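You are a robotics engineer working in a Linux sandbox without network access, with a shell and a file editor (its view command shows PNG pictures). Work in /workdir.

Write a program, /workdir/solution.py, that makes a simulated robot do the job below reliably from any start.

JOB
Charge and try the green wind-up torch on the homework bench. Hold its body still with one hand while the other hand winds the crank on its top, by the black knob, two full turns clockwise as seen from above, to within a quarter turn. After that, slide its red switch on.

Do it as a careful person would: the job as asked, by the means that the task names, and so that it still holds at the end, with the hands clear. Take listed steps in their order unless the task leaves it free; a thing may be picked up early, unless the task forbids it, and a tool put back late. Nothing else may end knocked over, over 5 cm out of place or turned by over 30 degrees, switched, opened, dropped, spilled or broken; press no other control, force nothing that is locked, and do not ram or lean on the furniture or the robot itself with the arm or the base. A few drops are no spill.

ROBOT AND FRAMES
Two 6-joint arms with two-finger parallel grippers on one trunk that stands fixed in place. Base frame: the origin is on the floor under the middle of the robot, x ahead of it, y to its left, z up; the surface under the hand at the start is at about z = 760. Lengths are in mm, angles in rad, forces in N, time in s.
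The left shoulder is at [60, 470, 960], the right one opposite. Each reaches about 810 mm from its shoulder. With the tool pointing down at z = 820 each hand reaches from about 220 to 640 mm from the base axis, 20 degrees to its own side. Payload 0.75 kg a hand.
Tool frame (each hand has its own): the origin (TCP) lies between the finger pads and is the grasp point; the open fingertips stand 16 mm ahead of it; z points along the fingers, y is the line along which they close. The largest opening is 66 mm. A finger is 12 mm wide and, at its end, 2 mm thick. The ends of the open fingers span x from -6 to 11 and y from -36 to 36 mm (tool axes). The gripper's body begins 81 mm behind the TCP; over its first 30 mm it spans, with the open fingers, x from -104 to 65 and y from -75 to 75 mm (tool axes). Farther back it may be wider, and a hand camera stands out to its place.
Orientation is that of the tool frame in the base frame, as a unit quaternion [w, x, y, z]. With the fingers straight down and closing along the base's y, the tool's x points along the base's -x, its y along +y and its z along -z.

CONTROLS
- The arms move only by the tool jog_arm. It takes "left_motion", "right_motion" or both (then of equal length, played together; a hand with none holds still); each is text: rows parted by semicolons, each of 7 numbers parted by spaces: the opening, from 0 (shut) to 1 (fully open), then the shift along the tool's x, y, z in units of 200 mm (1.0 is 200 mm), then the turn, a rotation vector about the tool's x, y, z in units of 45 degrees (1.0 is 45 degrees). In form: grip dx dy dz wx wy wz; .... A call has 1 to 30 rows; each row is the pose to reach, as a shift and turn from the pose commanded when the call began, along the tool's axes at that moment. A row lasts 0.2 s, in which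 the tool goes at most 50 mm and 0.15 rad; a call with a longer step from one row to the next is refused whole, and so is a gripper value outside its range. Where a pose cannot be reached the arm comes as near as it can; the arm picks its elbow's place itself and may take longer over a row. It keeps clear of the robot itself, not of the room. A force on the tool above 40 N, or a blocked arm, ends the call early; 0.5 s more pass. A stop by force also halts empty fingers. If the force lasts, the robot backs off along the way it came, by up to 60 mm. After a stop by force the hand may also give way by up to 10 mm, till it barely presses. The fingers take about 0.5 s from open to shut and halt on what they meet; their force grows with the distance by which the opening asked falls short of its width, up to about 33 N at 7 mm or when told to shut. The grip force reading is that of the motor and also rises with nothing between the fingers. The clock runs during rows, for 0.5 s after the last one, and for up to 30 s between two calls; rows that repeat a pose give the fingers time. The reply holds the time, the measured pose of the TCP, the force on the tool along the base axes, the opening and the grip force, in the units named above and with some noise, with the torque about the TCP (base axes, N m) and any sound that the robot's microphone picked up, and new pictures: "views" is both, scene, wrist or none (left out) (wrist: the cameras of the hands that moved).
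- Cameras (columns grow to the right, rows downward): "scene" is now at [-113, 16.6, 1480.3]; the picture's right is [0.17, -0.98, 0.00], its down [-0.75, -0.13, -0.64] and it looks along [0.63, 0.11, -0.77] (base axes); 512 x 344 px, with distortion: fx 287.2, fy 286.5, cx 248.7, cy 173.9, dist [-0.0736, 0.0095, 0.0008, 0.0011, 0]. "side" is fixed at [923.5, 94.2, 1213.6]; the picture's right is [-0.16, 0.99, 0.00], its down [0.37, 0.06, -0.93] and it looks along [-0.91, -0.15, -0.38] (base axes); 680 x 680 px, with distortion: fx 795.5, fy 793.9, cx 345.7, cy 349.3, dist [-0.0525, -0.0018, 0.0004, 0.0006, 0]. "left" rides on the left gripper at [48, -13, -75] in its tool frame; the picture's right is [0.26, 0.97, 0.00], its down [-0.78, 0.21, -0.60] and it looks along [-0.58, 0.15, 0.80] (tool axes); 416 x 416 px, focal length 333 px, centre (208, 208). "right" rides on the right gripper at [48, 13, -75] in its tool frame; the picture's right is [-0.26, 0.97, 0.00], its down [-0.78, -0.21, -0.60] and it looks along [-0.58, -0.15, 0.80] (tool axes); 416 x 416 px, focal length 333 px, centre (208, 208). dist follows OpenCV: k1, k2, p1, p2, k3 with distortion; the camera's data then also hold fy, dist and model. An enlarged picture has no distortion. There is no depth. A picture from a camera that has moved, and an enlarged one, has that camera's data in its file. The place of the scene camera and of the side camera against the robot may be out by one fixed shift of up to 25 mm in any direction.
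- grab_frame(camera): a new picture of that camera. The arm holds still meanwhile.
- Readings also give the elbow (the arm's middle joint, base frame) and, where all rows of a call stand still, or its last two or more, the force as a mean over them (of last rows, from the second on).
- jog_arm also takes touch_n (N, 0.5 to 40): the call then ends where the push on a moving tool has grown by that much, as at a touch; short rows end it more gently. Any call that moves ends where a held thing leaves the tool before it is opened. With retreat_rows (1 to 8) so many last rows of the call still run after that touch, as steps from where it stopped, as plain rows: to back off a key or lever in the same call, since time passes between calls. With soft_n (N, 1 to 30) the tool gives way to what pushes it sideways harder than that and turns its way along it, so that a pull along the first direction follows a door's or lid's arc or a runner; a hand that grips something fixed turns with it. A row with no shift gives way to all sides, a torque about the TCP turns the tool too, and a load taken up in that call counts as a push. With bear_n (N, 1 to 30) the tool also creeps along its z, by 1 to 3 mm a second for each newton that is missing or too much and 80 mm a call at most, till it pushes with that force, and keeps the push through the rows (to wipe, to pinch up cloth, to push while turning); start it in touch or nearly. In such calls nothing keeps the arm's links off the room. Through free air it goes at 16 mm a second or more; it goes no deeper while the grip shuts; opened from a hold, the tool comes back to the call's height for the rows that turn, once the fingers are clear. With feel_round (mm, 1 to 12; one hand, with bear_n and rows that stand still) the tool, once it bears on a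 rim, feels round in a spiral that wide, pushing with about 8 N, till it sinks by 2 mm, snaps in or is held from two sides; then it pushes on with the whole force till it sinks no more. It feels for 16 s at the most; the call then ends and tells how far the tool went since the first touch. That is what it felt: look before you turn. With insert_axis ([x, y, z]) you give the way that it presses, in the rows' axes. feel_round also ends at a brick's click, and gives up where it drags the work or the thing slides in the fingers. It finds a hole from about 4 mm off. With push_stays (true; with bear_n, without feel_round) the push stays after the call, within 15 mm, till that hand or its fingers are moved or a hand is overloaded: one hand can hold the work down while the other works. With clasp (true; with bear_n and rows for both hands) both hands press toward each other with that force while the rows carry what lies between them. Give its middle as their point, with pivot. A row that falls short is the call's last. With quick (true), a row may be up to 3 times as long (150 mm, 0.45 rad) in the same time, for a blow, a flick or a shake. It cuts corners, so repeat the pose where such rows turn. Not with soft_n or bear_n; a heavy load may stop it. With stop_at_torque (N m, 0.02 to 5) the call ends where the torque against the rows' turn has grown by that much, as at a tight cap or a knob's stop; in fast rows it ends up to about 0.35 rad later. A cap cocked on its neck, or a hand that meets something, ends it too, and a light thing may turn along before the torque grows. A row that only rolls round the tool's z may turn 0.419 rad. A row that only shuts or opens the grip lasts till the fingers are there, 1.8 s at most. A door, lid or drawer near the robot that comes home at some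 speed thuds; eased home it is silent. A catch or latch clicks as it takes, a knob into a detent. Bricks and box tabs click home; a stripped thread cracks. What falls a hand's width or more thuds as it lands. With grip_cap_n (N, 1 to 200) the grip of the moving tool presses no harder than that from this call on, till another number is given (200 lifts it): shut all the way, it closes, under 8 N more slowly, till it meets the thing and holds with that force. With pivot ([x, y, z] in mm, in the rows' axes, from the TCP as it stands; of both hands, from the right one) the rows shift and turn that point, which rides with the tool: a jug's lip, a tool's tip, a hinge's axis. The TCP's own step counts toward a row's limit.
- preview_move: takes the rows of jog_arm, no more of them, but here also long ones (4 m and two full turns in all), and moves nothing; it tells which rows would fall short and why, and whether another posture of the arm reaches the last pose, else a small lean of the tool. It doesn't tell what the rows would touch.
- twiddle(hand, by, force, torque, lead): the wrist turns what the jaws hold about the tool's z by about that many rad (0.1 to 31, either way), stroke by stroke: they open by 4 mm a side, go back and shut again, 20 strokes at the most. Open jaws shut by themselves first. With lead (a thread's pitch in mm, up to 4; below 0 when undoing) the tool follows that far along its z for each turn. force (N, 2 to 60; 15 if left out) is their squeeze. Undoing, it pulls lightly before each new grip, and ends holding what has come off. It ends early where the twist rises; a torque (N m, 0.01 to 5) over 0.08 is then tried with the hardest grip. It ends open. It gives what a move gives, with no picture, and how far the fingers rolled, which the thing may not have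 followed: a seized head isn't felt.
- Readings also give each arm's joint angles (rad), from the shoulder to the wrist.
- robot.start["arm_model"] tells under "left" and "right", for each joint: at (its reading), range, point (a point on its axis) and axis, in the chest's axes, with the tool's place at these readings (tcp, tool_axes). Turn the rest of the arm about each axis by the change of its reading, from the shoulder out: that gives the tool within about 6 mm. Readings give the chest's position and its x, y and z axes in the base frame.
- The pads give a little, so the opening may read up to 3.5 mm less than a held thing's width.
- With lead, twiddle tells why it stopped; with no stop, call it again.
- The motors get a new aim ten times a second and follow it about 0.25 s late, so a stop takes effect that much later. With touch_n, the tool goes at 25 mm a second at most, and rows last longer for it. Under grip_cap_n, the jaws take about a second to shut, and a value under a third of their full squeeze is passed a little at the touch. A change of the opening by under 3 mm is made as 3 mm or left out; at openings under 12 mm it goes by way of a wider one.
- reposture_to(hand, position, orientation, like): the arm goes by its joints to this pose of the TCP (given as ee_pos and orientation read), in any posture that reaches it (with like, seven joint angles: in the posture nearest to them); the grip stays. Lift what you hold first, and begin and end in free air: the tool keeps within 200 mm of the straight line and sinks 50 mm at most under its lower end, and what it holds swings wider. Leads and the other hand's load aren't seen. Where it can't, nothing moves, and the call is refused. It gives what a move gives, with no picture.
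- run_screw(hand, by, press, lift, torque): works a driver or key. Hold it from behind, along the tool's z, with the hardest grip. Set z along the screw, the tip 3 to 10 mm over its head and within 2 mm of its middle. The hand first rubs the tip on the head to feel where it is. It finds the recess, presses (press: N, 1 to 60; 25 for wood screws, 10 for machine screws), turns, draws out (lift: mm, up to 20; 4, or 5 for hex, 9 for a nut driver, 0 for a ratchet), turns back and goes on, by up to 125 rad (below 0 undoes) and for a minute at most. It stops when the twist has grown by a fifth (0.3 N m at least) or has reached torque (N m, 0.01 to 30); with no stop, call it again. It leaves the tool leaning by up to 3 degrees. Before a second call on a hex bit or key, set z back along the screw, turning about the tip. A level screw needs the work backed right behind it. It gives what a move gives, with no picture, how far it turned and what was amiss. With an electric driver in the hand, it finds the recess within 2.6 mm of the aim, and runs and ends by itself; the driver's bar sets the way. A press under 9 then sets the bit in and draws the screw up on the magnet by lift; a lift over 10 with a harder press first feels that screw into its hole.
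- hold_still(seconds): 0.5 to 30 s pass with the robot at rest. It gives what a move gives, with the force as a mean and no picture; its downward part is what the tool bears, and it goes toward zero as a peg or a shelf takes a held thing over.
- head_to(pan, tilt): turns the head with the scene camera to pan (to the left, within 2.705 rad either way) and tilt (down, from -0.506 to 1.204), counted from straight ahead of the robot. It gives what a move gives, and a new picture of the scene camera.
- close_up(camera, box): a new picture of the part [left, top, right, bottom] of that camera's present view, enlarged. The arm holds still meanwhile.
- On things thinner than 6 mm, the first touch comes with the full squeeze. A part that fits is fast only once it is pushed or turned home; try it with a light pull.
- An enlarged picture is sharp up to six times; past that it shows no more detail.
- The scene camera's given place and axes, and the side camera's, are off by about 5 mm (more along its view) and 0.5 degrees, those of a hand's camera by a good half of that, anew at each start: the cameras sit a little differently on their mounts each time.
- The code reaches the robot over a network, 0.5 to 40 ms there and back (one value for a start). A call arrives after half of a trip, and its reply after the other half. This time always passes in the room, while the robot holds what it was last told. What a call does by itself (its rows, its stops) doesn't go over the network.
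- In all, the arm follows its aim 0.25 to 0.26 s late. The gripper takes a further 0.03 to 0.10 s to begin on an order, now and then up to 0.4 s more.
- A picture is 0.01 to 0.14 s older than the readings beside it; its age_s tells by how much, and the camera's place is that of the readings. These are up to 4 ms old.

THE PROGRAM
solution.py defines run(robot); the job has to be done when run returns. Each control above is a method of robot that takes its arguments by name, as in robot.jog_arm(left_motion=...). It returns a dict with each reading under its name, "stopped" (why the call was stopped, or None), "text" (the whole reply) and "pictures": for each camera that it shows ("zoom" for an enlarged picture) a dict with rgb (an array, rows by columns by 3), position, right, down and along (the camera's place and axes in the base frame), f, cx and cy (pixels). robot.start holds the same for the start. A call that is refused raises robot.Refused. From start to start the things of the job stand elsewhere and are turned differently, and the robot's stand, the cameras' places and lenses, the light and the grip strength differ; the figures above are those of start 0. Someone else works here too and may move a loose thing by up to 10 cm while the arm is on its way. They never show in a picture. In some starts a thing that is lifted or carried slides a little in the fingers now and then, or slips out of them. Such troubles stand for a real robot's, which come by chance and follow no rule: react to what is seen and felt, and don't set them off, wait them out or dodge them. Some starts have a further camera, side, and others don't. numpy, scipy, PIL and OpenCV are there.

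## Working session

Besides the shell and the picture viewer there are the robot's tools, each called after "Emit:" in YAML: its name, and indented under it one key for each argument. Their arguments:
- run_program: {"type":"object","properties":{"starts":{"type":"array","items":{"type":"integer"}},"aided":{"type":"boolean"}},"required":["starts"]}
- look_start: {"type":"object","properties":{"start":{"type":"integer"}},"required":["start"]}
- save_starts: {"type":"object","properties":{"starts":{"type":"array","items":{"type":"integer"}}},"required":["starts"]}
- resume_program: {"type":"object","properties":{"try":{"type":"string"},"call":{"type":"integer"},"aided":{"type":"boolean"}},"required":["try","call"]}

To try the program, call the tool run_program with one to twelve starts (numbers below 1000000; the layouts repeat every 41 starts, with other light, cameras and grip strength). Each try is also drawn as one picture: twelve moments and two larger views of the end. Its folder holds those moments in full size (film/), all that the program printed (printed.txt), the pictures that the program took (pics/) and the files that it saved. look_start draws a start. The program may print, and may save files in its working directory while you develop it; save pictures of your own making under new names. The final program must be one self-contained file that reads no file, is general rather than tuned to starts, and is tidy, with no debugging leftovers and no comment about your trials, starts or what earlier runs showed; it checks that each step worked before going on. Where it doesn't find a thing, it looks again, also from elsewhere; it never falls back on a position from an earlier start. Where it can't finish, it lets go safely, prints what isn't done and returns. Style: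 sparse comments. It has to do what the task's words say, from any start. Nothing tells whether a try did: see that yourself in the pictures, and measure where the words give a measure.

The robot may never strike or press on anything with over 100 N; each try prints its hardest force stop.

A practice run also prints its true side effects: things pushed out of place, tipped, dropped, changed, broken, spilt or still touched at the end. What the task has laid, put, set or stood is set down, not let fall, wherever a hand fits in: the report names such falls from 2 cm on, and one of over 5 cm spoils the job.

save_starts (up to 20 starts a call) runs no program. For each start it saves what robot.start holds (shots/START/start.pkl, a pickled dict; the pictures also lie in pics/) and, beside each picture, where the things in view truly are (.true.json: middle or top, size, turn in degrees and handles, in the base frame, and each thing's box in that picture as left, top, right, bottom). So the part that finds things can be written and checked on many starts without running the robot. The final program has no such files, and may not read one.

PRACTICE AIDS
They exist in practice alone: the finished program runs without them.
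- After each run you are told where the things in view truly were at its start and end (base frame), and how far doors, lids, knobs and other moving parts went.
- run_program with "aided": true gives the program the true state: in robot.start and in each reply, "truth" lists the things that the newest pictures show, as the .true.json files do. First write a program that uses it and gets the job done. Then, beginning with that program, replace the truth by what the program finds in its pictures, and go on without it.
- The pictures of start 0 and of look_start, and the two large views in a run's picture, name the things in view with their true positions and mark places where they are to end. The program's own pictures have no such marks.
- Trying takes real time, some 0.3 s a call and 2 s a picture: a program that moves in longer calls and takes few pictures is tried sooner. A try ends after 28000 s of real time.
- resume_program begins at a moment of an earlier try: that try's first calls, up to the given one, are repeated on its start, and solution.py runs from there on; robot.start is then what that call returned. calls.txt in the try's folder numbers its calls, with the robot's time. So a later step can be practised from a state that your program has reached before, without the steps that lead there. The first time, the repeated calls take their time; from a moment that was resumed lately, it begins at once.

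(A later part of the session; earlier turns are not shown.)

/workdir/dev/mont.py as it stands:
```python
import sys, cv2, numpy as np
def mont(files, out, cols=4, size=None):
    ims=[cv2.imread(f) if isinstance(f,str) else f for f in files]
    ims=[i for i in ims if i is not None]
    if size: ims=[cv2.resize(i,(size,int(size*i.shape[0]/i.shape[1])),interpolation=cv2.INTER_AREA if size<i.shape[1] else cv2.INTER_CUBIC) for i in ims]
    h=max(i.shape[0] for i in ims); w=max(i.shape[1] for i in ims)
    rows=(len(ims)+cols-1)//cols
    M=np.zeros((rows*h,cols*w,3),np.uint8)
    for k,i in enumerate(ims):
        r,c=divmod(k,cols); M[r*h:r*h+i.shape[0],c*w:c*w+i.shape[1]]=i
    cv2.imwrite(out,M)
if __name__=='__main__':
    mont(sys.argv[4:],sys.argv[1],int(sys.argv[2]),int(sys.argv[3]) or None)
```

```bash
cd /workdir && sed -n 1,48p runs/018_start2/printed.txt | cut -c1-200; head -50 runs/018_start2/calls.txt | cut -c1-100; printf 'def run(robot):\n    robot.hold_still(seconds=0.5)\n' > solution.py
```

```text
  l t=3.2 rows=13 tool=[ 298.4  381.4 1084.1] lag=[ 10  11  -5 -13   2   8] F=[10.7, -4.6, 7.8] gap=66.1/0.0   T [525.0, -38.0, 782.0] yaw -118.0 tilt 0 crank 0.0 sw 0.0
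  r t=6.0 rows=11 tool=[ 299.3 -381.5 1084.4] lag=[-11  15  -9  11   5  -9] F=[12.0, 4.6, 8.4] gap=66.1/0.1   T [525.0, -38.0, 782.0] yaw -118.0 tilt 0 crank 0.0 sw 0.0
>> survey
FIT 0 [537.  -55.7 762.2] yaw -117.5 tilt [-0.7  0.1] crank -88.5 slide -0.0 [56, 14, 19, 14, 0] [66, 14, 21, 26, 0] [0.4 0.7 0.9 0.2 0.3 0.3 1.  0.4] g 0.94 0.00 0.6s
>> inspect right [69.2 -0.  30. ]/-180/20
  r t=13.7 rows=24 tool=[ 510.8 -103.5  889.6] lag=[-2 -7  4  2 11 -5] F=[-15.2, -12.8, 1.2] gap=66.1/0.0   T [525.0, -38.0, 782.0] yaw -118.0 tilt 0 crank 0.0 sw 0.0
  r t=14.6 rows=2 tool=[499.5 -94.5 895. ] lag=[ -3  35 -13   1  15   5] F=[21.5, 15.7, -2.4] gap=66.1/0.0   T [525.0, -38.0, 782.0] yaw -118.0 tilt 0 crank 0.0 sw 0.0
  r t=15.6 rows=2 tool=[ 511.2 -103.9  889.1] lag=[ 1 -8  4  8  6 -2] F=[-16.9, -12.0, -0.7] gap=66.1/0.1   T [525.0, -38.0, 782.0] yaw -118.0 tilt 0 crank 0.0 sw 0.0
    LAGS right [[-3, -8, -13, 1, 6, -2], [1, 35, 4, 8, 15, 5]]
FIT 1 [525.1 -33.1 757.7] yaw -117.6 tilt [-0.5 -0.8] crank -90.8 slide 0.0 [57, 0, 0, 29, 14] [69, 0, 0, 44, 19] [0.2 0.2 0.5 0.4 0.6 0.3 0.9 0.5] g 0.83 0.00 0.2s
    corr right [1.2 1.8 3.4] [-0.8  0.5  0. ]
>> grasp right [69.2 -0.  30. ]/-180/20
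  r t=17.1 rows=3 tool=[494.2 -94.7 869.1] lag=[ -3  39 -17   2  16  -2] F=[20.6, 14.3, -4.1] gap=66.1/0.1   T [465.0, -38.0, 783.0] yaw -117.0 tilt 0 crank -0.0 sw 0.0
FIT 2 None
!! NOSIGHT
>> release right
>> survey
  r t=18.2 rows=2 tool=[494.6 -94.7 890.7] lag=[-1 36  7  0  0  1] F=[-1.6, -1.0, -8.9] gap=66.1/0.0   T [459.0, -38.0, 782.0] yaw -117.0 tilt 0 crank -0.0 sw 0.0
  r t=23.5 rows=24 tool=[ 295.8 -380.6 1082.1] lag=[-6 11 -3 12 -7 -5] F=[12.3, 6.1, 6.5] gap=66.1/0.0   T [459.0, -38.0, 782.0] yaw -117.0 tilt 0 crank -0.0 sw 0.0
FIT 3 [468.8 -56.5 762.8] yaw -116.4 tilt [-0.6  0.1] crank -88.7 slide 0.2 [63, 15, 20, 14, 0] [71, 15, 22, 27, 0] [0.4 0.7 0.8 0.2 0.3 0.3 1.  0.4] g 0.94 0.00 0.6s
>> inspect right [69.2 -0.  30. ]/-180/20
  r t=31.0 rows=24 tool=[ 445.8 -105.8  890.8] lag=[-2 -6  2 -5 11  2] F=[-13.2, -11.3, 1.5] gap=66.1/0.0   T [459.0, -38.0, 782.0] yaw -117.0 tilt 0 crank -0.0 sw 0.0
  r t=31.9 rows=2 tool=[ 435.1 -100.3  895.4] lag=[  0  35 -13  -6   6   7] F=[17.8, 13.8, -2.8] gap=66.1/0.1   T [459.0, -38.0, 782.0] yaw -117.0 tilt 0 crank -0.0 sw 0.0
  r t=32.9 rows=2 tool=[ 445.2 -104.   890.9] lag=[ 3 -9 10  5 -9 -3] F=[-14.9, -12.5, -0.2] gap=66.1/0.0   T [459.0, -38.0, 782.0] yaw -117.0 tilt 0 crank -0.0 sw 0.0
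    LAGS right [[0, -9, -13, -6, -9, -3], [3, 35, 10, 5, 6, 7]]
FIT 4 [458.6 -34.  759.2] yaw -116.2 tilt [0.7 1.1] crank -88.9 slide 0.0 [66, 0, 0, 34, 14] [69, 0, 0, 45, 20] [0.1 0.2 0.5 0.3 0.4 0.2 0.6 0.5] g 0.81 0.00 0.2s
    corr right [-0.3 -0.6  2.7] [ 0.3 -0.1  0. ]
>> grasp right [69.2 -0.  30. ]/-180/20
  r t=34.4 rows=3 tool=[428.1 -97.3 870.5] lag=[  0 -12 -10  -2   7   1] F=[4.0, 2.0, 6.7] gap=66.1/0.0   T [459.0, -38.0, 782.0] yaw -117.0 tilt 0 crank -0.0 sw 0.0
FIT 5 [459.1 -33.9 760.9] yaw -116.3 tilt [-0.7 -0.5] crank -89.9 slide 0.0 [68, 0, 0, 31, 16] [68, 0, 0, 51, 24] [0.2 0.2 0.4 0.3 0.5 0.2 0.8 0.5] g 0.89 0.00 0.2s
    corr right [1.  0.3 2.7] [-0.2  0.6  0. ]
  r t=36.0 rows=4 tool=[427.8 -96.1 827.5] lag=[  1 -12  -8   0   6   1] F=[3.4, 2.5, 6.2] gap=66.1/0.0   T [459.0, -38.0, 782.0] yaw -117.0 tilt 0 crank -0.0 sw 0.0
FIT 6 [457.4 -33.6 760.2] yaw -116.2 tilt [ 3.6 -1.5] crank -89.0 slide 0.0 [81, 0, 0, 24, 26] [81, 0, 0, 46, 38] [0.1 0.1 0.3 0.3 0.3 0.2 0.4 0.5] g 0.82 0.00 0.2s
    corr right [-3.2  2.1  2.1] [-1.7 -3.1 -0. ]
  r t=37.1 rows=2 tool=[426.2 -95.9 827.1] lag=[  4 -10   8  -3  -4   2] F=[-14.7, -11.9, 1.6] gap=66.1/0.1   T [459.0, -38.0, 782.0] yaw -117.0 tilt 0 crank -0.0 sw 0.0
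  r t=38.7 rows=5 tool=[427.5 -95.4 791.5] lag=[  3 -12 -10  -6   8  10] F=[2.7, 4.0, 5.4] gap=66.1/0.1   T [459.0, -38.0, 782.0] yaw -117.0 tilt 0 crank -0.0 sw 0.0
  r t=40.0 rows=3 tool=[427.8 -95.3 791.1] lag=[  2 -11  -9  -1   6   2] F=[-1.1, -1.6, 5.7] gap=55.3/31.7   T [460.0, -38.0, 783.0] yaw -116.0 tilt 0 crank -0.0 sw 0.0
>> carry right [69.2 -0.  30. ]/-180/20 [455.   0. 760.]/-100/0
  r t=41.5 rows=2 tool=[425.4 -97.  802.1] lag=[ 2 31 -5 -2  0  1] F=[15.2, 13.6, -3.4] gap=55.3/32.0   T [457.0, -41.0, 783.0] yaw -115.0 tilt 0 crank -0.3 sw 0.0
  r t=43.2 rows=6 tool=[444.4 -69.9 802.1] lag=[ -1 -12   9  -5   0  11] F=[-16.9, -14.8, 4.2] gap=54.9/32.1   T [459.0, -8.0, 783.0] yaw -100.0 tilt 1 crank -0.3 sw 0.0
  r t=44.6 rows=4 tool=[448.4 -65.3 801.3] lag=[ -2 -33 -17   6  10  -7] F=[6.9, 3.3, 18.6] gap=54.9/32.1   T [462.0, -3.0, 782.0] yaw -99.0 tilt 0 crank -0.3 sw 0.0
>> release right
  r t=45.3 rows=1 tool=[448.7 -64.9 801.4] lag=[1 9 1 1 0 1] F=[2.3, 1.0, 1.9] gap=54.9/32.0   T [462.0, -3.0, 782.0] yaw -99.0 tilt 0 crank -0.3 sw 0.0
  r t=46.6 rows=3 tool=[449.  -65.  801.2] lag=[ 1 10  0 -2 -1  2] F=[4.7, 3.0, 0.0] gap=66.1/0.1   T [462.0, -3.0, 782.0] yaw -99.0 tilt 0 crank -0.3 sw 0.0
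  r t=48.2 rows=5 tool=[448.5 -64.3 867.2] lag=[ 1 36 10  5 -6 -7] F=[-2.3, -2.0, -9.6] gap=66.1/0.1   T [462.0, -3.0, 782.0] yaw -99.0 tilt 0 crank -0.3 sw 0.0
  r t=49.2 rows=2 tool=[448.8 -64.5 891.1] lag=[ 1 35  8  5 -2 -7] F=[-1.8, -1.5, -9.3] gap=66.1/0.1   T [462.0, -3.0, 782.0] yaw -99.0 tilt 0 crank -0.3 sw 0.0
  r t=54.0 rows=21 tool=[ 297.9 -383.3 1084.1] lag=[-11  12  -4  11  -6 -10] F=[12.8, 5.4, 5.5] gap=66.1/0.1   T [462.0, -3.0, 782.0] yaw -99.0 tilt 0 crank -0.3 sw 0.0
>> inspect left [-45.5  -0.   27.1]/0/40
1 3.2 s jog_arm
2 6.0 s jog_arm
3 7.2 s head_to
4 7.3 s close_up
5 13.7 s jog_arm
6 14.6 s jog_arm
7 15.6 s jog_arm
8 15.6 s grab_frame
9 17.1 s jog_arm
10 17.1 s grab_frame
11 18.2 s jog_arm
12 23.5 s jog_arm
13 24.6 s head_to
14 24.6 s close_up
15 31.0 s jog_arm
16 31.9 s jog_arm
17 32.9 s jog_arm
18 33.0 s grab_frame
19 34.4 s jog_arm
20 34.5 s grab_frame
21 36.0 s jog_arm
22 36.0 s grab_frame
23 37.1 s jog_arm
24 38.7 s jog_arm
25 40.0 s jog_arm
26 41.5 s jog_arm
27 43.2 s jog_arm
28 44.6 s jog_arm
29 45.3 s jog_arm
30 46.6 s jog_arm
31 48.2 s jog_arm
32 49.2 s jog_arm
33 54.0 s jog_arm
34 58.1 s jog_arm
35 59.0 s jog_arm
36 60.1 s jog_arm
37 60.1 s grab_frame
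38 61.4 s jog_arm
39 61.5 s grab_frame
40 63.0 s jog_arm
41 63.0 s grab_frame
42 64.2 s jog_arm
43 65.7 s jog_arm
44 66.6 s jog_arm
45 68.0 s jog_arm
46 68.0 s grab_frame
47 69.3 s jog_arm
48 74.7 s jog_arm
49 75.6 s jog_arm
50 76.5 s jog_arm
```

Emit:
resume_program:
  try: "018_start2"
  call: 14

```text
start 2: the program ran to its end; ended at 26 s after 1 calls; force stops 0; side effects: none; picture: runs/019_start2/film.png
truly, at the start (base frame, mm): wind-up torch middle [525.0, -38.0, 782.0], turned -118.0 degrees; torch crank middle [486.0, -61.0, 823.0], turned to 0.0 degrees (shut 0.0, open 360.0); wind-up torch switch middle [542.0, 3.0, 811.0], slid to 0.0 (shut 0.0, open 14.0); reading award middle [380.0, -350.0, 760.0], its own corners [[310.0, -458.0, 760.0], [458.0, -452.0, 760.0], [450.0, -242.0, 760.0], [302.0, -248.0, 760.0]], 100% lying open; rubber stamp middle [565.0, -190.0, 794.0], turned -85.0 degrees
truly, at the end (base frame, mm): wind-up torch middle [459.0, -38.0, 782.0], turned -117.0 degrees; torch crank middle [421.0, -62.0, 823.0], turned to -0.0 degrees (shut 0.0, open 360.0); wind-up torch switch middle [475.0, 3.0, 811.0], slid to 0.0 (shut 0.0, open 14.0); reading award middle [380.0, -350.0, 760.0], its own corners [[310.0, -458.0, 760.0], [458.0, -452.0, 760.0], [450.0, -242.0, 760.0], [302.0, -248.0, 760.0]], 100% lying open; battery tester key middle [555.0, 323.0, 779.0], slid to -0.0 (shut 0.0, open 2.0); calculator plus key middle [558.0, 478.0, 776.0], slid to -0.0 (shut 0.0, open 2.0); battery tester middle [575.0, 355.0, 775.0], turned -90.0 degrees; calculator equals key middle [557.0, 504.0, 776.0], slid to -0.0 (shut 0.0, open 2.0); big pink eraser middle [565.0, -485.0, 769.0], turned -82.0 degrees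; calculator zero key middle [555.0, 530.0, 776.0], slid to -0.0 (shut 0.0, open 2.0); calculator minus key middle [584.0, 479.0, 776.0], slid to -0.0 (shut 0.0, open 2.0); calculator clear key middle [554.0, 556.0, 776.0], slid to -0.0 (shut 0.0, open 2.0); calculator three key middle [583.0, 505.0, 776.0], slid to -0.0 (shut 0.0, open 2.0); calculator two key middle [581.0, 531.0, 776.0], slid to -0.0 (shut 0.0, open 2.0); rubber stamp middle [565.0, -190.0, 794.0], turned -85.0 degrees; hundreds rod bottom bead middle [545.0, -605.0, 781.0], slid to -0.0 (shut 0.0, open 23.0)
truly, parts that move: torch crank turns from 0 (shut) to 360 (open) degrees: 0 at the start, 0 to 0 on the way, -0 at the end; wind-up torch switch slides from 0 (shut) to 14 (open) mm: 0 at the start, 0 to 0 on the way, 0 at the end; battery tester key slides from 0 (shut) to 2 (open) mm: -0 at the start, -0 to -0 on the way, -0 at the end; calculator plus key slides from 0 (shut) to 2 (open) mm: -0 at the start, -0 to -0 on the way, -0 at the end; calculator equals key slides from 0 (shut) to 2 (open) mm: -0 at the start, -0 to -0 on the way, -0 at the end; calculator zero key slides from 0 (shut) to 2 (open) mm: -0 at the start, -0 to -0 on the way, -0 at the end; calculator minus key slides from 0 (shut) to 2 (open) mm: -0 at the start, -0 to -0 on the way, -0 at the end; calculator clear key slides from 0 (shut) to 2 (open) mm: -0 at the start, -0 to -0 on the way, -0 at the end
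```

Emit:
resume_program:
  try: "018_start2"
  call: 33

```text
start 2: the program ran to its end; ended at 54 s after 1 calls; force stops 0; side effects: torch was pushed out of place; picture: runs/020_start2/film.png
truly, at the start (base frame, mm): wind-up torch middle [525.0, -38.0, 782.0], turned -118.0 degrees; torch crank middle [486.0, -61.0, 823.0], turned to 0.0 degrees (shut 0.0, open 360.0); wind-up torch switch middle [542.0, 3.0, 811.0], slid to 0.0 (shut 0.0, open 14.0); reading award middle [380.0, -350.0, 760.0], its own corners [[310.0, -458.0, 760.0], [458.0, -452.0, 760.0], [450.0, -242.0, 760.0], [302.0, -248.0, 760.0]], 100% lying open; rubber stamp middle [565.0, -190.0, 794.0], turned -85.0 degrees
truly, at the end (base frame, mm): wind-up torch middle [459.0, -5.0, 782.0], turned -99.0 degrees; torch crank middle [430.0, -39.0, 823.0], turned to -0.0 degrees (shut 0.0, open 360.0); wind-up torch switch middle [462.0, 39.0, 811.0], slid to 0.0 (shut 0.0, open 14.0); reading award middle [380.0, -350.0, 760.0], its own corners [[310.0, -458.0, 760.0], [458.0, -452.0, 760.0], [450.0, -242.0, 760.0], [302.0, -248.0, 760.0]], 100% lying open; battery tester key middle [555.0, 323.0, 779.0], slid to -0.0 (shut 0.0, open 2.0); calculator plus key middle [558.0, 478.0, 776.0], slid to -0.0 (shut 0.0, open 2.0); big pink eraser middle [565.0, -485.0, 769.0], turned -82.0 degrees; calculator equals key middle [557.0, 504.0, 776.0], slid to -0.0 (shut 0.0, open 2.0); battery tester middle [575.0, 355.0, 775.0], turned -90.0 degrees; calculator zero key middle [555.0, 530.0, 776.0], slid to -0.0 (shut 0.0, open 2.0); calculator minus key middle [584.0, 479.0, 776.0], slid to -0.0 (shut 0.0, open 2.0); calculator clear key middle [554.0, 556.0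, 776.0], slid to -0.0 (shut 0.0, open 2.0); calculator three key middle [583.0, 505.0, 776.0], slid to -0.0 (shut 0.0, open 2.0); rubber stamp middle [565.0, -190.0, 794.0], turned -85.0 degrees; hundreds rod bottom bead middle [545.0, -605.0, 781.0], slid to -0.0 (shut 0.0, open 23.0); calculator two key middle [581.0, 531.0, 776.0], slid to -0.0 (shut 0.0, open 2.0)
truly, parts that move: torch crank turns from 0 (shut) to 360 (open) degrees: 0 at the start, 0 to 0 on the way, -0 at the end; wind-up torch switch slides from 0 (shut) to 14 (open) mm: 0 at the start, 0 to 0 on the way, 0 at the end; battery tester key slides from 0 (shut) to 2 (open) mm: -0 at the start, -0 to -0 on the way, -0 at the end; calculator plus key slides from 0 (shut) to 2 (open) mm: -0 at the start, -0 to -0 on the way, -0 at the end; calculator equals key slides from 0 (shut) to 2 (open) mm: -0 at the start, -0 to -0 on the way, -0 at the end; calculator zero key slides from 0 (shut) to 2 (open) mm: -0 at the start, -0 to -0 on the way, -0 at the end; calculator minus key slides from 0 (shut) to 2 (open) mm: -0 at the start, -0 to -0 on the way, -0 at the end; calculator clear key slides from 0 (shut) to 2 (open) mm: -0 at the start, -0 to -0 on the way, -0 at the end
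```

```bash
cd /workdir && grep -n -E "^>>" runs/018_start0/printed.txt | cut -c1-220 | head -20; awk '/>> carry/,/>> inspect/' runs/018_start0/printed.txt | cut -c1-230 | head -40; head -30 runs/018_start0/calls.txt | tr '\n' ';'
cat > solution.py <<'E'
def run(robot):
    robot.jog_arm(right_motion="1 0 0 0 0 0 0;1 0 0 0 0 0 0;1 0 0 0 0 0 0")
    robot.jog_arm(right_motion="1 0 0 -0.1 0 0 0;1 0 0 -0.2 0 0 0;1 0 0 -0.4 0 0 0")
E
```

```text
3:>> survey
5:>> inspect right [-9. -0. 32.]/0/0
12:>> grasp right [-9. -0. 32.]/0/0
19:>> release right
21:>> survey
25:>> inspect right [-10.7  -0.   31.2]/0/10
32:>> grasp right [-10.7  -0.   31.2]/0/10
41:>> carry right [-10.7  -0.   31.2]/0/10 [425. -40. 760.]/90/0
49:>> release right
53:>> inspect right [-45.5  -0.   27.1]/0/40
60:>> grasp right [-45.5  -0.   27.1]/0/40
74:>> wind left
75:>> inspect left [71.5 -0.  47.1]/-180/40
82:>> rehearse left
360:>> change_hands right left
361:>> release left
365:>> inspect left [71.5 -0.  27.1]/-180/40
372:>> grasp left [71.5 -0.  27.1]/-180/40
387:>> release right
391:>> switch_on right
>> carry right [-10.7  -0.   31.2]/0/10 [425. -40. 760.]/90/0
  r t=39.7 rows=2 tool=[ 422.3 -109.   794.4] lag=[  0  46 -12  -3   2  -3] F=[18.3, 19.2, -11.1] gap=54.5/33.2   T [408.0, -103.0, 786.0] yaw -169.0 tilt 1 crank 0.0 sw -0.0
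  r t=40.6 rows=2 tool=[ 422.6 -107.9  801.9] lag=[ -1  48 -11   1   6  -1] F=[10.0, 10.6, -11.6] gap=54.5/33.1   T [408.0, -102.0, 793.0] yaw -169.0 tilt 1 crank 0.0 sw -0.0
  r t=42.8 rows=8 tool=[426.1 -94.4 803.9] lag=[  0  46 -14  -1  15  -7] F=[19.2, 19.5, -9.1] gap=54.5/33.1   T [413.0, -83.0, 796.0] yaw 165.0 tilt 0 crank 0.0 sw 0.0
  r t=45.0 rows=8 tool=[425.4 -79.8 803.8] lag=[ -5  46 -12   2  14  -6] F=[20.2, 18.4, -9.3] gap=54.5/33.2   T [415.0, -64.0, 796.0] yaw 139.0 tilt 1 crank 0.0 sw 0.0
  r t=47.1 rows=8 tool=[425.2 -65.7 803. ] lag=[-4 45 -8 -1  8  0] F=[12.3, 12.4, -9.7] gap=54.5/32.9   T [419.0, -47.0, 796.0] yaw 112.0 tilt 1 crank 0.0 sw 0.0
  r t=49.1 rows=7 tool=[421.6 -52.  801.4] lag=[-3 48 -9  1 18 -4] F=[5.1, 5.0, -9.7] gap=54.5/33.5   T [420.0, -33.0, 794.0] yaw 90.0 tilt 1 crank 0.0 sw 0.0
  r t=50.4 rows=4 tool=[419.9 -50.6 790.1] lag=[ -2  -6 -23   1  22   2] F=[10.4, 9.4, 11.7] gap=54.5/32.9   T [418.0, -31.0, 783.0] yaw 90.0 tilt 1 crank 0.0 sw 0.0
>> release right
  r t=51.1 rows=1 tool=[419.6 -50.4 790.3] lag=[-2 20 -6  0  8  5] F=[-9.2, -10.7, -3.9] gap=54.5/32.3   T [418.0, -31.0, 783.0] yaw 89.0 tilt 0 crank 0.0 sw 0.0
  r t=53.1 rows=3 tool=[419.3 -50.7 790.5] lag=[-1 21 -9 -2 14  5] F=[-3.9, -6.1, -0.6] gap=65.5/0.0   T [417.0, -31.0, 782.0] yaw 89.0 tilt 0 crank 0.0 sw 0.0
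  r t=54.8 rows=6 tool=[420.4 -48.9 878.4] lag=[ 0 34  0  1  4 -3] F=[-1.9, -0.4, -8.0] gap=65.5/0.1   T [417.0, -31.0, 782.0] yaw 89.0 tilt 0 crank 0.0 sw 0.0
>> inspect right [-45.5  -0.   27.1]/0/40
1 3.2 s jog_arm;2 6.3 s jog_arm;3 7.4 s head_to;4 7.5 s close_up;5 12.6 s jog_arm;6 13.5 s jog_arm;7 14.5 s jog_arm;8 14.5 s grab_frame;9 16.2 s jog_arm;10 16.2 s grab_frame;11 17.7 s jog_arm;12 17.8 s grab_frame;13 19.1 s jog_arm;14 20.0 s jog_arm;15 24.6 s jog_arm;16 25.6 s head_to;17 25.6 s close_up;18 30.9 s jog_arm;19 31.9 s jog_arm;20 32.8 s jog_arm;21 32.8 s grab_frame;22 34.1 s jog_arm;23 34.1 s grab_frame;24 35.7 s jog_arm;25 35.7 s grab_frame;26 37.4 s jog_arm;27 38.7 s jog_arm;28 39.7 s jog_arm;29 40.6 s jog_arm;30 42.8 s jog_arm;
```

Emit:
resume_program:
  try: "018_start2"
  call: 25

```text
start 2: the program ran to its end; ended at 43 s after 2 calls; force stops 0; side effects: none; picture: runs/021_start2/film.png
truly, at the start (base frame, mm): wind-up torch middle [525.0, -38.0, 782.0], turned -118.0 degrees; torch crank middle [486.0, -61.0, 823.0], turned to 0.0 degrees (shut 0.0, open 360.0); wind-up torch switch middle [542.0, 3.0, 811.0], slid to 0.0 (shut 0.0, open 14.0); reading award middle [380.0, -350.0, 760.0], its own corners [[310.0, -458.0, 760.0], [458.0, -452.0, 760.0], [450.0, -242.0, 760.0], [302.0, -248.0, 760.0]], 100% lying open; rubber stamp middle [565.0, -190.0, 794.0], turned -85.0 degrees
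truly, at the end (base frame, mm): wind-up torch middle [460.0, -38.0, 782.0], turned -116.0 degrees; torch crank middle [422.0, -63.0, 823.0], turned to -0.0 degrees (shut 0.0, open 360.0); wind-up torch switch middle [475.0, 3.0, 811.0], slid to 0.0 (shut 0.0, open 14.0); rubber stamp middle [565.0, -190.0, 794.0], turned -85.0 degrees; reading award middle [380.0, -350.0, 760.0], its own corners [[310.0, -458.0, 760.0], [458.0, -452.0, 760.0], [450.0, -242.0, 760.0], [302.0, -248.0, 760.0]], 100% lying open; red ink pad middle [650.0, -205.0, 766.0], turned -90.0 degrees; bench right drawer middle [473.0, -354.0, 647.0], slid to 0.0 (shut 0.0, open 328.0); reading log pad middle [620.0, -345.0, 764.0], turned -92.0 degrees; yellow tape cassette middle [745.0, -220.0, 769.0], turned -86.0 degrees; sums worksheet middle [630.0, 150.0, 760.0], its own corners [[525.0, 224.0, 760.0], [525.0, 76.0, 760.0], [735.0, 76.0, 760.0], [735.0, 224.0, 760.0]], 100% lying open; big pink eraser middle [565.0, -485.0, 769.0], turned -82.0 degrees; battery tester key middle [555.0, 323.0, 779.0], slid to -0.0 (shut 0.0, open 2.0); label maker power key middle [820.0, -213.0, 788.0], slid to -0.0 (shut 0.0, open 2.0); calculator plus key middle [558.0, 478.0, 776.0], slid to -0.0 (shut 0.0, open 2.0); battery tester middle [575.0, 355.0, 775.0], turned -90.0 degrees; calculator equals key middle [557.0, 504.0, 776.0], slid to -0.0 (shut 0.0, open 2.0)
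truly, parts that move: torch crank turns from 0 (shut) to 360 (open) degrees: 0 at the start, 0 to 0 on the way, -0 at the end; wind-up torch switch slides from 0 (shut) to 14 (open) mm: 0 at the start, 0 to 0 on the way, 0 at the end; battery tester key slides from 0 (shut) to 2 (open) mm: -0 at the start, -0 to -0 on the way, -0 at the end; calculator plus key slides from 0 (shut) to 2 (open) mm: -0 at the start, -0 to -0 on the way, -0 at the end; calculator equals key slides from 0 (shut) to 2 (open) mm: -0 at the start, -0 to -0 on the way, -0 at the end; calculator zero key slides from 0 (shut) to 2 (open) mm: -0 at the start, -0 to -0 on the way, -0 at the end; calculator minus key slides from 0 (shut) to 2 (open) mm: -0 at the start, -0 to -0 on the way, -0 at the end; calculator clear key slides from 0 (shut) to 2 (open) mm: -0 at the start, -0 to -0 on the way, -0 at the end
```

```bash
cd /workdir && cat > solution.py <<'E'
def run(robot):
    robot.jog_arm(right_motion=";".join("0 %.3f 0 %.3f 0 0 0" % (-0.06*k, 0.0106*k) for k in range(1,9)))
    robot.jog_arm(right_motion="1 0 0 0 0 0 0;1 0 0 0 0 0 0;1 0 0 0 0 0 0")
    robot.jog_arm(right_motion="1 0 0 -0.1 0 0 0;1 0 0 -0.2 0 0 0;1 0 0 -0.4 0 0 0")
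E
```

```text
(no output)
```

Emit:
resume_program:
  try: "018_start0"
  call: 34

```text
start 0: the program ran to its end; ended at 55 s after 3 calls; force stops 0; side effects: none; picture: runs/022_start0/film.png
truly, at the start (base frame, mm): wind-up torch middle [385.0, -29.0, 782.0], turned -162.0 degrees; torch crank middle [341.0, -19.0, 823.0], turned to -0.0 degrees (shut 0.0, open 360.0); wind-up torch switch middle [425.0, -12.0, 811.0], slid to 0.0 (shut 0.0, open 14.0); reading award middle [430.0, -300.0, 760.0], its own corners [[360.0, -408.0, 760.0], [508.0, -402.0, 760.0], [500.0, -192.0, 760.0], [352.0, -198.0, 760.0]], 100% lying open; rubber stamp middle [615.0, -140.0, 794.0], turned -85.0 degrees
truly, at the end (base frame, mm): wind-up torch middle [421.0, -102.0, 782.0], turned 85.0 degrees; torch crank middle [447.0, -66.0, 823.0], turned to 0.0 degrees (shut 0.0, open 360.0); wind-up torch switch middle [421.0, -146.0, 811.0], slid to 0.0 (shut 0.0, open 14.0); reading award middle [430.0, -300.0, 760.0], its own corners [[360.0, -408.0, 760.0], [508.0, -402.0, 760.0], [500.0, -192.0, 760.0], [352.0, -198.0, 760.0]], 100% lying open; rubber stamp middle [615.0, -140.0, 794.0], turned -85.0 degrees; bench right drawer middle [523.0, -304.0, 647.0], slid to 0.0 (shut 0.0, open 328.0); red ink pad middle [700.0, -155.0, 766.0], turned -90.0 degrees; reading log pad middle [670.0, -295.0, 764.0], turned -92.0 degrees; big pink eraser middle [615.0, -435.0, 769.0], turned -82.0 degrees; yellow tape cassette middle [795.0, -170.0, 769.0], turned -86.0 degrees; battery tester key middle [605.0, 373.0, 779.0], slid to -0.0 (shut 0.0, open 2.0); sums worksheet middle [680.0, 200.0, 760.0], its own corners [[575.0, 274.0, 760.0],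 [575.0, 126.0, 760.0], [785.0, 126.0, 760.0], [785.0, 274.0, 760.0]], 100% lying open; hundreds rod bottom bead middle [595.0, -555.0, 781.0], slid to -0.0 (shut 0.0, open 23.0)
truly, parts that move: torch crank turns from 0 (shut) to 360 (open) degrees: -0 at the start, -0 to -0 on the way, 0 at the end; wind-up torch switch slides from 0 (shut) to 14 (open) mm: 0 at the start, 0 to 0 on the way, 0 at the end; battery tester key slides from 0 (shut) to 2 (open) mm: -0 at the start, -0 to -0 on the way, -0 at the end; bench right drawer slides from 0 (shut) to 328 (open) mm: 0 at the start, 0 to 0 on the way, 0 at the end; bench left drawer slides from 0 (shut) to 328 (open) mm: 0 at the start, 0 to 0 on the way, 0 at the end; label maker power key slides from 0 (shut) to 2 (open) mm: -0 at the start, -0 to -0 on the way, -0 at the end; hundreds rod bottom bead slides from 0 (shut) to 23 (open) mm: -0 at the start, -0 to -0 on the way, -0 at the end
```

Emit:
resume_program:
  try: "018_start0"
  call: 27

```text
start 0: the program ran to its end; ended at 43 s after 3 calls; force stops 0; side effects: torch was pushed out of place; torch is still touched; picture: runs/023_start0/film.png
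truly, at the start (base frame, mm): wind-up torch middle [385.0, -29.0, 782.0], turned -162.0 degrees; torch crank middle [341.0, -19.0, 823.0], turned to -0.0 degrees (shut 0.0, open 360.0); wind-up torch switch middle [425.0, -12.0, 811.0], slid to 0.0 (shut 0.0, open 14.0); reading award middle [430.0, -300.0, 760.0], its own corners [[360.0, -408.0, 760.0], [508.0, -402.0, 760.0], [500.0, -192.0, 760.0], [352.0, -198.0, 760.0]], 100% lying open; rubber stamp middle [615.0, -140.0, 794.0], turned -85.0 degrees
truly, at the end (base frame, mm): wind-up torch middle [465.0, -85.0, 782.0], turned -169.0 degrees; torch crank middle [423.0, -70.0, 823.0], turned to 0.0 degrees (shut 0.0, open 360.0); wind-up torch switch middle [507.0, -73.0, 811.0], slid to 0.0 (shut 0.0, open 14.0); rubber stamp middle [615.0, -140.0, 794.0], turned -85.0 degrees; reading award middle [430.0, -300.0, 760.0], its own corners [[360.0, -408.0, 760.0], [508.0, -402.0, 760.0], [500.0, -192.0, 760.0], [352.0, -198.0, 760.0]], 100% lying open; bench right drawer middle [523.0, -304.0, 647.0], slid to 0.0 (shut 0.0, open 328.0); reading log pad middle [670.0, -295.0, 764.0], turned -92.0 degrees; yellow tape cassette middle [795.0, -170.0, 769.0], turned -86.0 degrees; sums worksheet middle [680.0, 200.0, 760.0], its own corners [[575.0, 274.0, 760.0], [575.0, 126.0, 760.0], [785.0, 126.0, 760.0], [785.0, 274.0, 760.0]], 100% lying open; big pink eraser middle [615.0, -435.0, 769.0], turned -82.0 degrees; label maker power key middle [870.0, -163.0, 788.0], slid to -0.0 (shut 0.0, open 2.0); label maker delete key middle [870.0, -225.0, 788.0], slid to -0.0 (shut 0.0, open 2.0); battery tester key middle [605.0, 373.0, 779.0], slid to -0.0 (shut 0.0, open 2.0); label maker print key middle [870.0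, -287.0, 788.0], slid to -0.0 (shut 0.0, open 2.0)
truly, parts that move: torch crank turns from 0 (shut) to 360 (open) degrees: -0 at the start, -0 to -0 on the way, 0 at the end; wind-up torch switch slides from 0 (shut) to 14 (open) mm: 0 at the start, 0 to 0 on the way, 0 at the end; battery tester key slides from 0 (shut) to 2 (open) mm: -0 at the start, -0 to -0 on the way, -0 at the end; bench right drawer slides from 0 (shut) to 328 (open) mm: 0 at the start, 0 to 0 on the way, 0 at the end; bench left drawer slides from 0 (shut) to 328 (open) mm: 0 at the start, 0 to 0 on the way, 0 at the end; label maker power key slides from 0 (shut) to 2 (open) mm: -0 at the start, -0 to -0 on the way, -0 at the end; label maker delete key slides from 0 (shut) to 2 (open) mm: -0 at the start, -0 to -0 on the way, -0 at the end; label maker s key slides from 0 (shut) to 2 (open) mm: -0 at the start, -0 to -0 on the way, -0 at the end
```

```bash
cd /workdir && cat > solution.py <<'E'
def run(robot):
    robot.jog_arm(right_motion=";".join("0 %.3f 0 %.3f 0 0 0" % (0.06*k, 0.0106*k-0.05) for k in range(1,10)))
    robot.jog_arm(right_motion=";".join("0 %.3f 0 %.3f 0 0 0" % (-0.004*k, 0.023*k) for k in range(1,6)))
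    robot.jog_arm(right_motion="1 0 0 0 0 0 0;1 0 0 0 0 0 0;1 0 0 0 0 0 0")
    robot.jog_arm(right_motion="1 0.02 0 -0.1 0 0 0;1 0.04 0 -0.2 0 0 0;1 0.08 0 -0.4 0 0 0;1 0.1 0 -0.6 0 0 0")
E
```

```text
(no output)
```

Emit:
resume_program:
  try: "018_start0"
  call: 33

```text
start 0: the program ran to its end; ended at 55 s after 4 calls; force stops 0; side effects: none; picture: runs/024_start0/film.png
truly, at the start (base frame, mm): wind-up torch middle [385.0, -29.0, 782.0], turned -162.0 degrees; torch crank middle [341.0, -19.0, 823.0], turned to -0.0 degrees (shut 0.0, open 360.0); wind-up torch switch middle [425.0, -12.0, 811.0], slid to 0.0 (shut 0.0, open 14.0); reading award middle [430.0, -300.0, 760.0], its own corners [[360.0, -408.0, 760.0], [508.0, -402.0, 760.0], [500.0, -192.0, 760.0], [352.0, -198.0, 760.0]], 100% lying open; rubber stamp middle [615.0, -140.0, 794.0], turned -85.0 degrees
truly, at the end (base frame, mm): wind-up torch middle [420.0, 58.0, 782.0], turned 90.0 degrees; torch crank middle [443.0, 97.0, 823.0], turned to 0.0 degrees (shut 0.0, open 360.0); wind-up torch switch middle [424.0, 15.0, 811.0], slid to 0.0 (shut 0.0, open 14.0); rubber stamp middle [615.0, -140.0, 794.0], turned -85.0 degrees; sums worksheet middle [680.0, 200.0, 760.0], its own corners [[575.0, 274.0, 760.0], [575.0, 126.0, 760.0], [785.0, 126.0, 760.0], [785.0, 274.0, 760.0]], 100% lying open; red ink pad middle [700.0, -155.0, 766.0], turned -90.0 degrees; reading award middle [430.0, -300.0, 760.0], its own corners [[360.0, -408.0, 760.0], [508.0, -402.0, 760.0], [500.0, -192.0, 760.0], [352.0, -198.0, 760.0]], 100% lying open; battery tester key middle [605.0, 373.0, 779.0], slid to -0.0 (shut 0.0, open 2.0); bench left drawer middle [523.0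, 364.0, 647.0], slid to 0.0 (shut 0.0, open 328.0); bench right drawer middle [523.0, -304.0, 647.0], slid to 0.0 (shut 0.0, open 328.0); battery tester middle [625.0, 405.0, 775.0], turned -90.0 degrees; reading log pad middle [670.0, -295.0, 764.0], turned -92.0 degrees; yellow tape cassette middle [795.0, -170.0, 769.0], turned -86.0 degrees
truly, parts that move: torch crank turns from 0 (shut) to 360 (open) degrees: -0 at the start, -0 to -0 on the way, 0 at the end; wind-up torch switch slides from 0 (shut) to 14 (open) mm: 0 at the start, 0 to 0 on the way, 0 at the end; bench right drawer slides from 0 (shut) to 328 (open) mm: 0 at the start, 0 to 0 on the way, 0 at the end; battery tester key slides from 0 (shut) to 2 (open) mm: -0 at the start, -0 to -0 on the way, -0 at the end; bench left drawer slides from 0 (shut) to 328 (open) mm: 0 at the start, 0 to 0 on the way, 0 at the end
```

```bash
cd /workdir && grep -n -E "^>>|!!|FIT|BIAS" runs/018_start0/printed.txt | cut -c1-200; cd runs/018_start2; python3 ../../dev/mont.py /tmp/m.png 3 500 fit06.jpg fit10.jpg fit13.jpg fit35.jpg fit39.jpg fit40.jpg
```

```text
3:>> survey
4:FIT 0 [404.9 -31.8 762.2] yaw -161.9 tilt [-0.9 -0. ] crank -90.9 slide -0.7 [49, 17, 21, 23, 11] [67, 17, 21, 29, 11] [0.6 0.3 0.8 0.2 0.2 0.1 0.8 0.4] g 0.90 0.00 0.6s
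5:>> inspect right [-9. -0. 32.]/0/0
10:FIT 1 [388.9 -37.4 757.1] yaw -161.5 tilt [-1.   1.8] crank -91.3 slide -0.4 [69, 21, 21, 31, 20] [69, 21, 21, 47, 24] [0.2 0.1 0.3 0.2 0.2 0.1 0.6 0.2] g 0.94 0.00 0.2s
12:>> grasp right [-9. -0. 32.]/0/0
14:FIT 2 [389.8 -36.7 760.7] yaw -161.6 tilt [0.2 0.2] crank -91.3 slide -0.0 [69, 25, 26, 0, 0] [69, 25, 26, 0, 0] [0.5 0.1 0.3 0.4 0.4 0.1 4.  0.4] g 0.92 0.00 0.2s
17:FIT 3 None
18:!! NOSIGHT
19:>> release right
21:>> survey
24:FIT 4 [ 430.6 -103.5  761.7] yaw -168.6 tilt [-0.7  0.2] crank -89.9 slide -0.5 [47, 16, 20, 24, 9] [64, 16, 20, 29, 10] [0.6 0.3 0.9 0.2 0.2 0.1 0.8 0.4] g 0.88 0.00 0.6s
25:>> inspect right [-10.7  -0.   31.2]/0/10
30:FIT 5 [ 412.5 -108.5  760.2] yaw -168.0 tilt [0.1 0.1] crank -91.5 slide -0.3 [76, 22, 26, 27, 16] [76, 22, 26, 33, 26] [0.2 0.1 0.3 0.2 0.2 0.1 0.7 0.3] g 0.92 0.00 0.2s
32:>> grasp right [-10.7  -0.   31.2]/0/10
34:FIT 6 [ 413.8 -108.6  759.1] yaw -168.1 tilt [0.2 0.4] crank -90.0 slide -0.0 [78, 25, 29, 0, 4] [78, 25, 29, 0, 10] [0.3 0.1 0.3 0.4 0.3 0.1 1.6 0.3] g 0.92 0.00 0.2s
37:FIT 7 [ 413.2 -109.1  760.8] yaw -167.9 tilt [ 0.2 -0.2] crank -91.5 slide 0.1 [94, 34, 34, 0, 0] [98, 35, 34, 0, 0] [0.4 0.  0.2 0.2 0.2 0.1 4.  0.3] g 0.92 0.00 0.2s
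41:>> carry right [-10.7  -0.   31.2]/0/10 [425. -40. 760.]/90/0
49:>> release right
53:>> inspect right [-45.5  -0.   27.1]/0/40
58:FIT 8 [407.4 -31.2 757.6] yaw 91.7 tilt [ 2.1 -0.8] crank -91.5 slide 0.1 [64, 20, 28, 0, 0] [64, 20, 31, 0, 0] [0.2 0.1 0.5 0.5 0.6 0.1 8.  0.4] g 0.91 0.00 0.2s
60:>> grasp right [-45.5  -0.   27.1]/0/40
62:FIT 9 [408.5 -30.5 761.2] yaw 91.7 tilt [-0.3 -0.7] crank -86.4 slide -0.0 [81, 17, 28, 0, 7] [83, 25, 37, 0, 7] [0.1 0.1 0.3 0.3 0.4 0.1 1.3 0.3] g 0.90 0.00 0.2s
65:FIT 10 [407.7 -30.  761.3] yaw 91.9 tilt [-0.2 -0.4] crank -91.5 slide 0.2 [89, 25, 41, 0, 0] [89, 36, 52, 0, 0] [0.1 0.1 0.2 0.2 0.3 0.1 4.  0.2] g 0.88 0.00 0.2s
71:FIT 11 [407.2 -28.8 762.3] yaw 92.3 tilt [-0.3  0.4] crank -91.5 slide -0.3 [56, 53, 56, 0, 0] [58, 61, 81, 0, 0] [0.1 0.1 0.1 0.1 0.2 0.1 4.  0.2] g 0.82 0.00 0.2s
74:>> wind left
75:>> inspect left [71.5 -0.  47.1]/-180/40
80:FIT 12 [427.9 -33.8 758.5] yaw 92.1 tilt [-0.8  0.3] crank -89.3 slide 0.0 [70, 0, 0, 21, 17] [70, 0, 0, 38, 17] [0.2 0.1 0.7 0.3 0.8 0.1 1.2 0.5] g 0.96 0.00 0.2s
82:>> rehearse left
84:FIT 13 [404.2 -33.6 758.9] yaw 91.5 tilt [0.  0.7] crank -89.3 slide -0.1 [62, 13, 0, 0, 7] [62, 13, 0, 0, 7] [0.1 0.1 0.5 0.7 0.5 0.1 1.4 0.4] g 0.95 0.00 0.2s
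87:FIT 14 [408.7 -25.1 763.8] yaw 92.6 tilt [-0.5  0.1] crank -90.5 slide -0.1 [60, 16, 0, 4, 1] [60, 16, 0, 4, 1] [0.2 0.1 0.5 0.5 0.6 0.1 1.3 0.4] g 0.95 0.00 0.2s
90:FIT 15 [403.9 -36.3 758.2] yaw 91.0 tilt [ 0.8 -1. ] crank -88.2 slide -0.6 [71, 23, 1, 30, 5] [81, 24, 6, 33, 13] [0.2 0.1 0.4 0.2 0.6 0.2 1.3 0.3] g 0.75 0.00 0.2s
93:FIT 16 [409.7 -28.1 764. ] yaw 92.7 tilt [-0.4  1.4] crank -90.8 slide -0.1 [46, 24, 24, 30, 13] [63, 24, 28, 34, 14] [0.2 0.1 0.3 0.2 0.3 0.1 0.8 0.3] g 0.93 0.00 0.2s
95:    BIAS left [1.8 0.  0.1 0.4 2.  0.6] 4
97:FIT 17 [408.2 -29.6 760.3] yaw 91.9 tilt [0.1 0.3] crank -91.3 slide -0.2 [46, 23, 26, 27, 16] [60, 23, 28, 32, 16] [0.1 0.1 0.3 0.2 0.3 0.1 0.9 0.3] g 0.93 0.00 0.3s
113:FIT 18 [407.  -29.8 760.3] yaw 91.7 tilt [ 0.2 -0.3] crank -129.6 slide -0.1 [58, 31, 30, 43, 21] [72, 31, 35, 47, 26] [0.1 0.1 0.1 0.2 0.1 0.1 0.5 0.2] g 0.93 0.00 0.3s
129:FIT 19 [408.2 -28.9 761.1] yaw 91.8 tilt [-1.  -0.3] crank -177.1 slide -0.0 [70, 31, 22, 36, 22] [70, 31, 25, 50, 28] [0.1 0.1 0.1 0.2 0.1 0.1 0.4 0.1] g 0.94 0.00 0.3s
142:FIT 20 [406.4 -28.1 758.2] yaw 92.2 tilt [-0.3 -0.3] crank 136.9 slide -0.5 [52, 21, 1, 41, 21] [52, 21, 1, 47, 30] [0.1 0.1 0.3 0.3 0.2 0.1 0.6 0.3] g 0.94 0.00 0.3s
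157:FIT 21 [407.3 -29.  759.9] yaw 92.1 tilt [0.2 0.4] crank 98.9 slide 0.0 [56, 0, 0, 44, 25] [56, 0, 0, 48, 25] [0.1 0.1 0.3 0.1 0.4 0.1 0.8 0.5] g 0.95 0.00 0.3s
171:FIT 22 [406.6 -28.4 759.7] yaw 91.7 tilt [ 0.3 -0.3] crank 58.5 slide 0.0 [54, 0, 0, 34, 22] [54, 0, 0, 51, 22] [0.1 0.1 0.4 0.3 0.5 0.2 0.9 0.5] g 0.97 0.00 0.3s
187:FIT 23 [407.4 -30.8 760.3] yaw 91.5 tilt [0.2 0.3] crank 19.5 slide 0.0 [62, 0, 0, 44, 6] [62, 0, 0, 48, 17] [0.1 0.1 0.3 0.7 0.3 0.2 1.2 0.5] g 0.96 0.00 0.3s
201:FIT 24 [406.5 -30.2 759.9] yaw 92.0 tilt [0.  0.1] crank -25.1 slide 0.0 [75, 0, 0, 46, 8] [79, 0, 0, 48, 10] [0.1 0.1 0.4 0.6 0.3 0.1 1.1 0.5] g 0.96 0.00 0.3s
214:FIT 25 [406.9 -30.  761.1] yaw 91.3 tilt [0.4 0.5] crank -66.5 slide -0.2 [38, 18, 0, 41, 16] [60, 18, 0, 48, 16] [0.1 0.2 0.3 0.2 0.4 0.2 0.9 0.4] g 0.95 0.00 0.3s
230:FIT 26 [407.6 -29.6 760.3] yaw 91.5 tilt [ 0.3 -0.4] crank -106.5 slide -0.2 [46, 30, 14, 46, 21] [69, 32, 19, 49, 23] [0.1 0.1 0.2 0.2 0.2 0.1 0.5 0.2] g 0.94 0.00 0.3s
243:FIT 27 [407.8 -30.7 760.7] yaw 91.2 tilt [-0.3 -0.2] crank -145.0 slide 0.0 [83, 31, 28, 36, 20] [83, 31, 37, 49, 27] [0.1 0.1 0.1 0.3 0.1 0.1 0.5 0.1] g 0.93 0.00 0.3s
259:FIT 28 [408.  -29.1 760.5] yaw 91.9 tilt [-0.8 -0.1] crank 170.8 slide -0.0 [64, 31, 17, 35, 23] [64, 32, 17, 49, 30] [0.1 0.1 0.1 0.3 0.1 0.1 0.4 0.1] g 0.94 0.00 0.3s
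272:FIT 29 [406.2 -29.5 758.9] yaw 92.3 tilt [-0.1 -0. ] crank 123.5 slide -0.4 [50, 14, 0, 40, 22] [50, 14, 0, 46, 29] [0.1 0.1 0.3 0.3 0.3 0.1 0.7 0.3] g 0.94 0.00 0.3s
287:FIT 30 [406.6 -29.6 759.2] yaw 91.7 tilt [0.2 0.2] crank 86.9 slide 0.0 [61, 0, 0, 42, 26] [61, 0, 0, 46, 26] [0.1 0.1 0.3 0.1 0.4 0.1 0.8 0.5] g 0.97 0.00 0.3s
300:FIT 31 [406.  -29.4 760.5] yaw 92.0 tilt [-0.  -0.5] crank 45.6 slide 0.0 [56, 0, 0, 35, 21] [56, 0, 0, 52, 22] [0.1 0.1 0.4 0.4 0.4 0.2 0.9 0.5] g 0.97 0.00 0.3s
315:FIT 32 [406.7 -31.3 759.9] yaw 92.0 tilt [0.3 0.4] crank 5.6 slide 0.0 [72, 0, 0, 47, 8] [74, 0, 0, 48, 14] [0.1 0.1 0.3 0.7 0.1 0.2 1.1 0.5] g 0.96 0.00 0.3s
328:FIT 33 [406.7 -29.9 759.9] yaw 91.7 tilt [-0.6  0.7] crank -39.6 slide 0.0 [65, 0, 0, 47, 10] [66, 0, 0, 49, 10] [0.1 0.1 0.4 0.5 0.4 0.2 1.1 0.5] g 0.96 0.00 0.4s
342:FIT 34 [405.8 -29.8 760.8] yaw 91.9 tilt [ 1.2 -0.3] crank -79.4 slide -0.3 [39, 30, 0, 47, 17] [63, 32, 6, 48, 20] [0.1 0.1 0.3 0.1 0.4 0.2 0.8 0.3] g 0.94 0.00 0.4s
358:FIT 35 [406.7 -30.7 760.5] yaw 91.6 tilt [0.4 0.1] crank -103.5 slide -0.3 [42, 29, 14, 43, 21] [63, 31, 15, 47, 22] [0.1 0.1 0.2 0.2 0.2 0.1 0.6 0.2] g 0.93 0.00 0.4s
360:>> change_hands right left
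361:>> release left
365:>> inspect left [71.5 -0.  27.1]/-180/40
370:FIT 36 [408.9 -31.2 758.8] yaw 91.3 tilt [-0.6  1.2] crank -101.2 slide 0.0 [63, 0, 0, 14, 20] [63, 0, 0, 29, 20] [0.2 0.2 0.9 0.4 0.9 0.2 0.9 0.5] g 0.97 0.00 0.2s
372:>> grasp left [71.5 -0.  27.1]/-180/40
374:FIT 37 [406.7 -30.6 759.6] yaw 91.7 tilt [ 0.5 -0.5] crank -101.5 slide 0.0 [70, 0, 0, 15, 22] [70, 0, 0, 36, 22] [0.1 0.1 0.6 0.3 0.5 0.2 0.7 0.5] g 0.97 0.00 0.2s
377:FIT 38 [405.6 -30.8 762.1] yaw 92.3 tilt [2.3 0.7] crank -103.3 slide 0.0 [82, 0, 0, 9, 34] [84, 0, 0, 21, 34] [0.1 0.1 0.4 0.5 0.3 0.2 0.5 0.5] g 0.95 0.00 0.2s
384:FIT 39 [405.9 -30.5 760. ] yaw 91.0 tilt [-0.  -1.6] crank -103.3 slide 0.0 [57, 0, 0, 0, 0] [81, 0, 0, 0, 0] [0.1 0.2 0.4 1.  0.4 0.3 4.  0.5] g 0.94 0.00 0.2s
387:>> release right
391:>> switch_on right
393:FIT 40 [412.  -37.9 754.3] yaw 89.6 tilt [0.5 0.7] crank -103.3 slide 1.1 [58, 19, 30, 0, 0] [58, 24, 35, 0, 0] [0.2 0.1 0.5 0.4 0.7 0.1 4.  0.4] g 0.90 0.00 0.2s
398:>> push_switch right
431:FIT 41 [407.1 -28.5 761.1] yaw 91.2 tilt [ 0.3 -1.1] crank -103.3 slide 15.5 [53, 26, 28, 0, 0] [53, 26, 35, 0, 0] [0.2 0.1 0.6 0.4 0.8 0.2 4.  0.5] g 0.88 0.00 0.2s
433:>> let_go
434:>> release right
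437:>> release left
```

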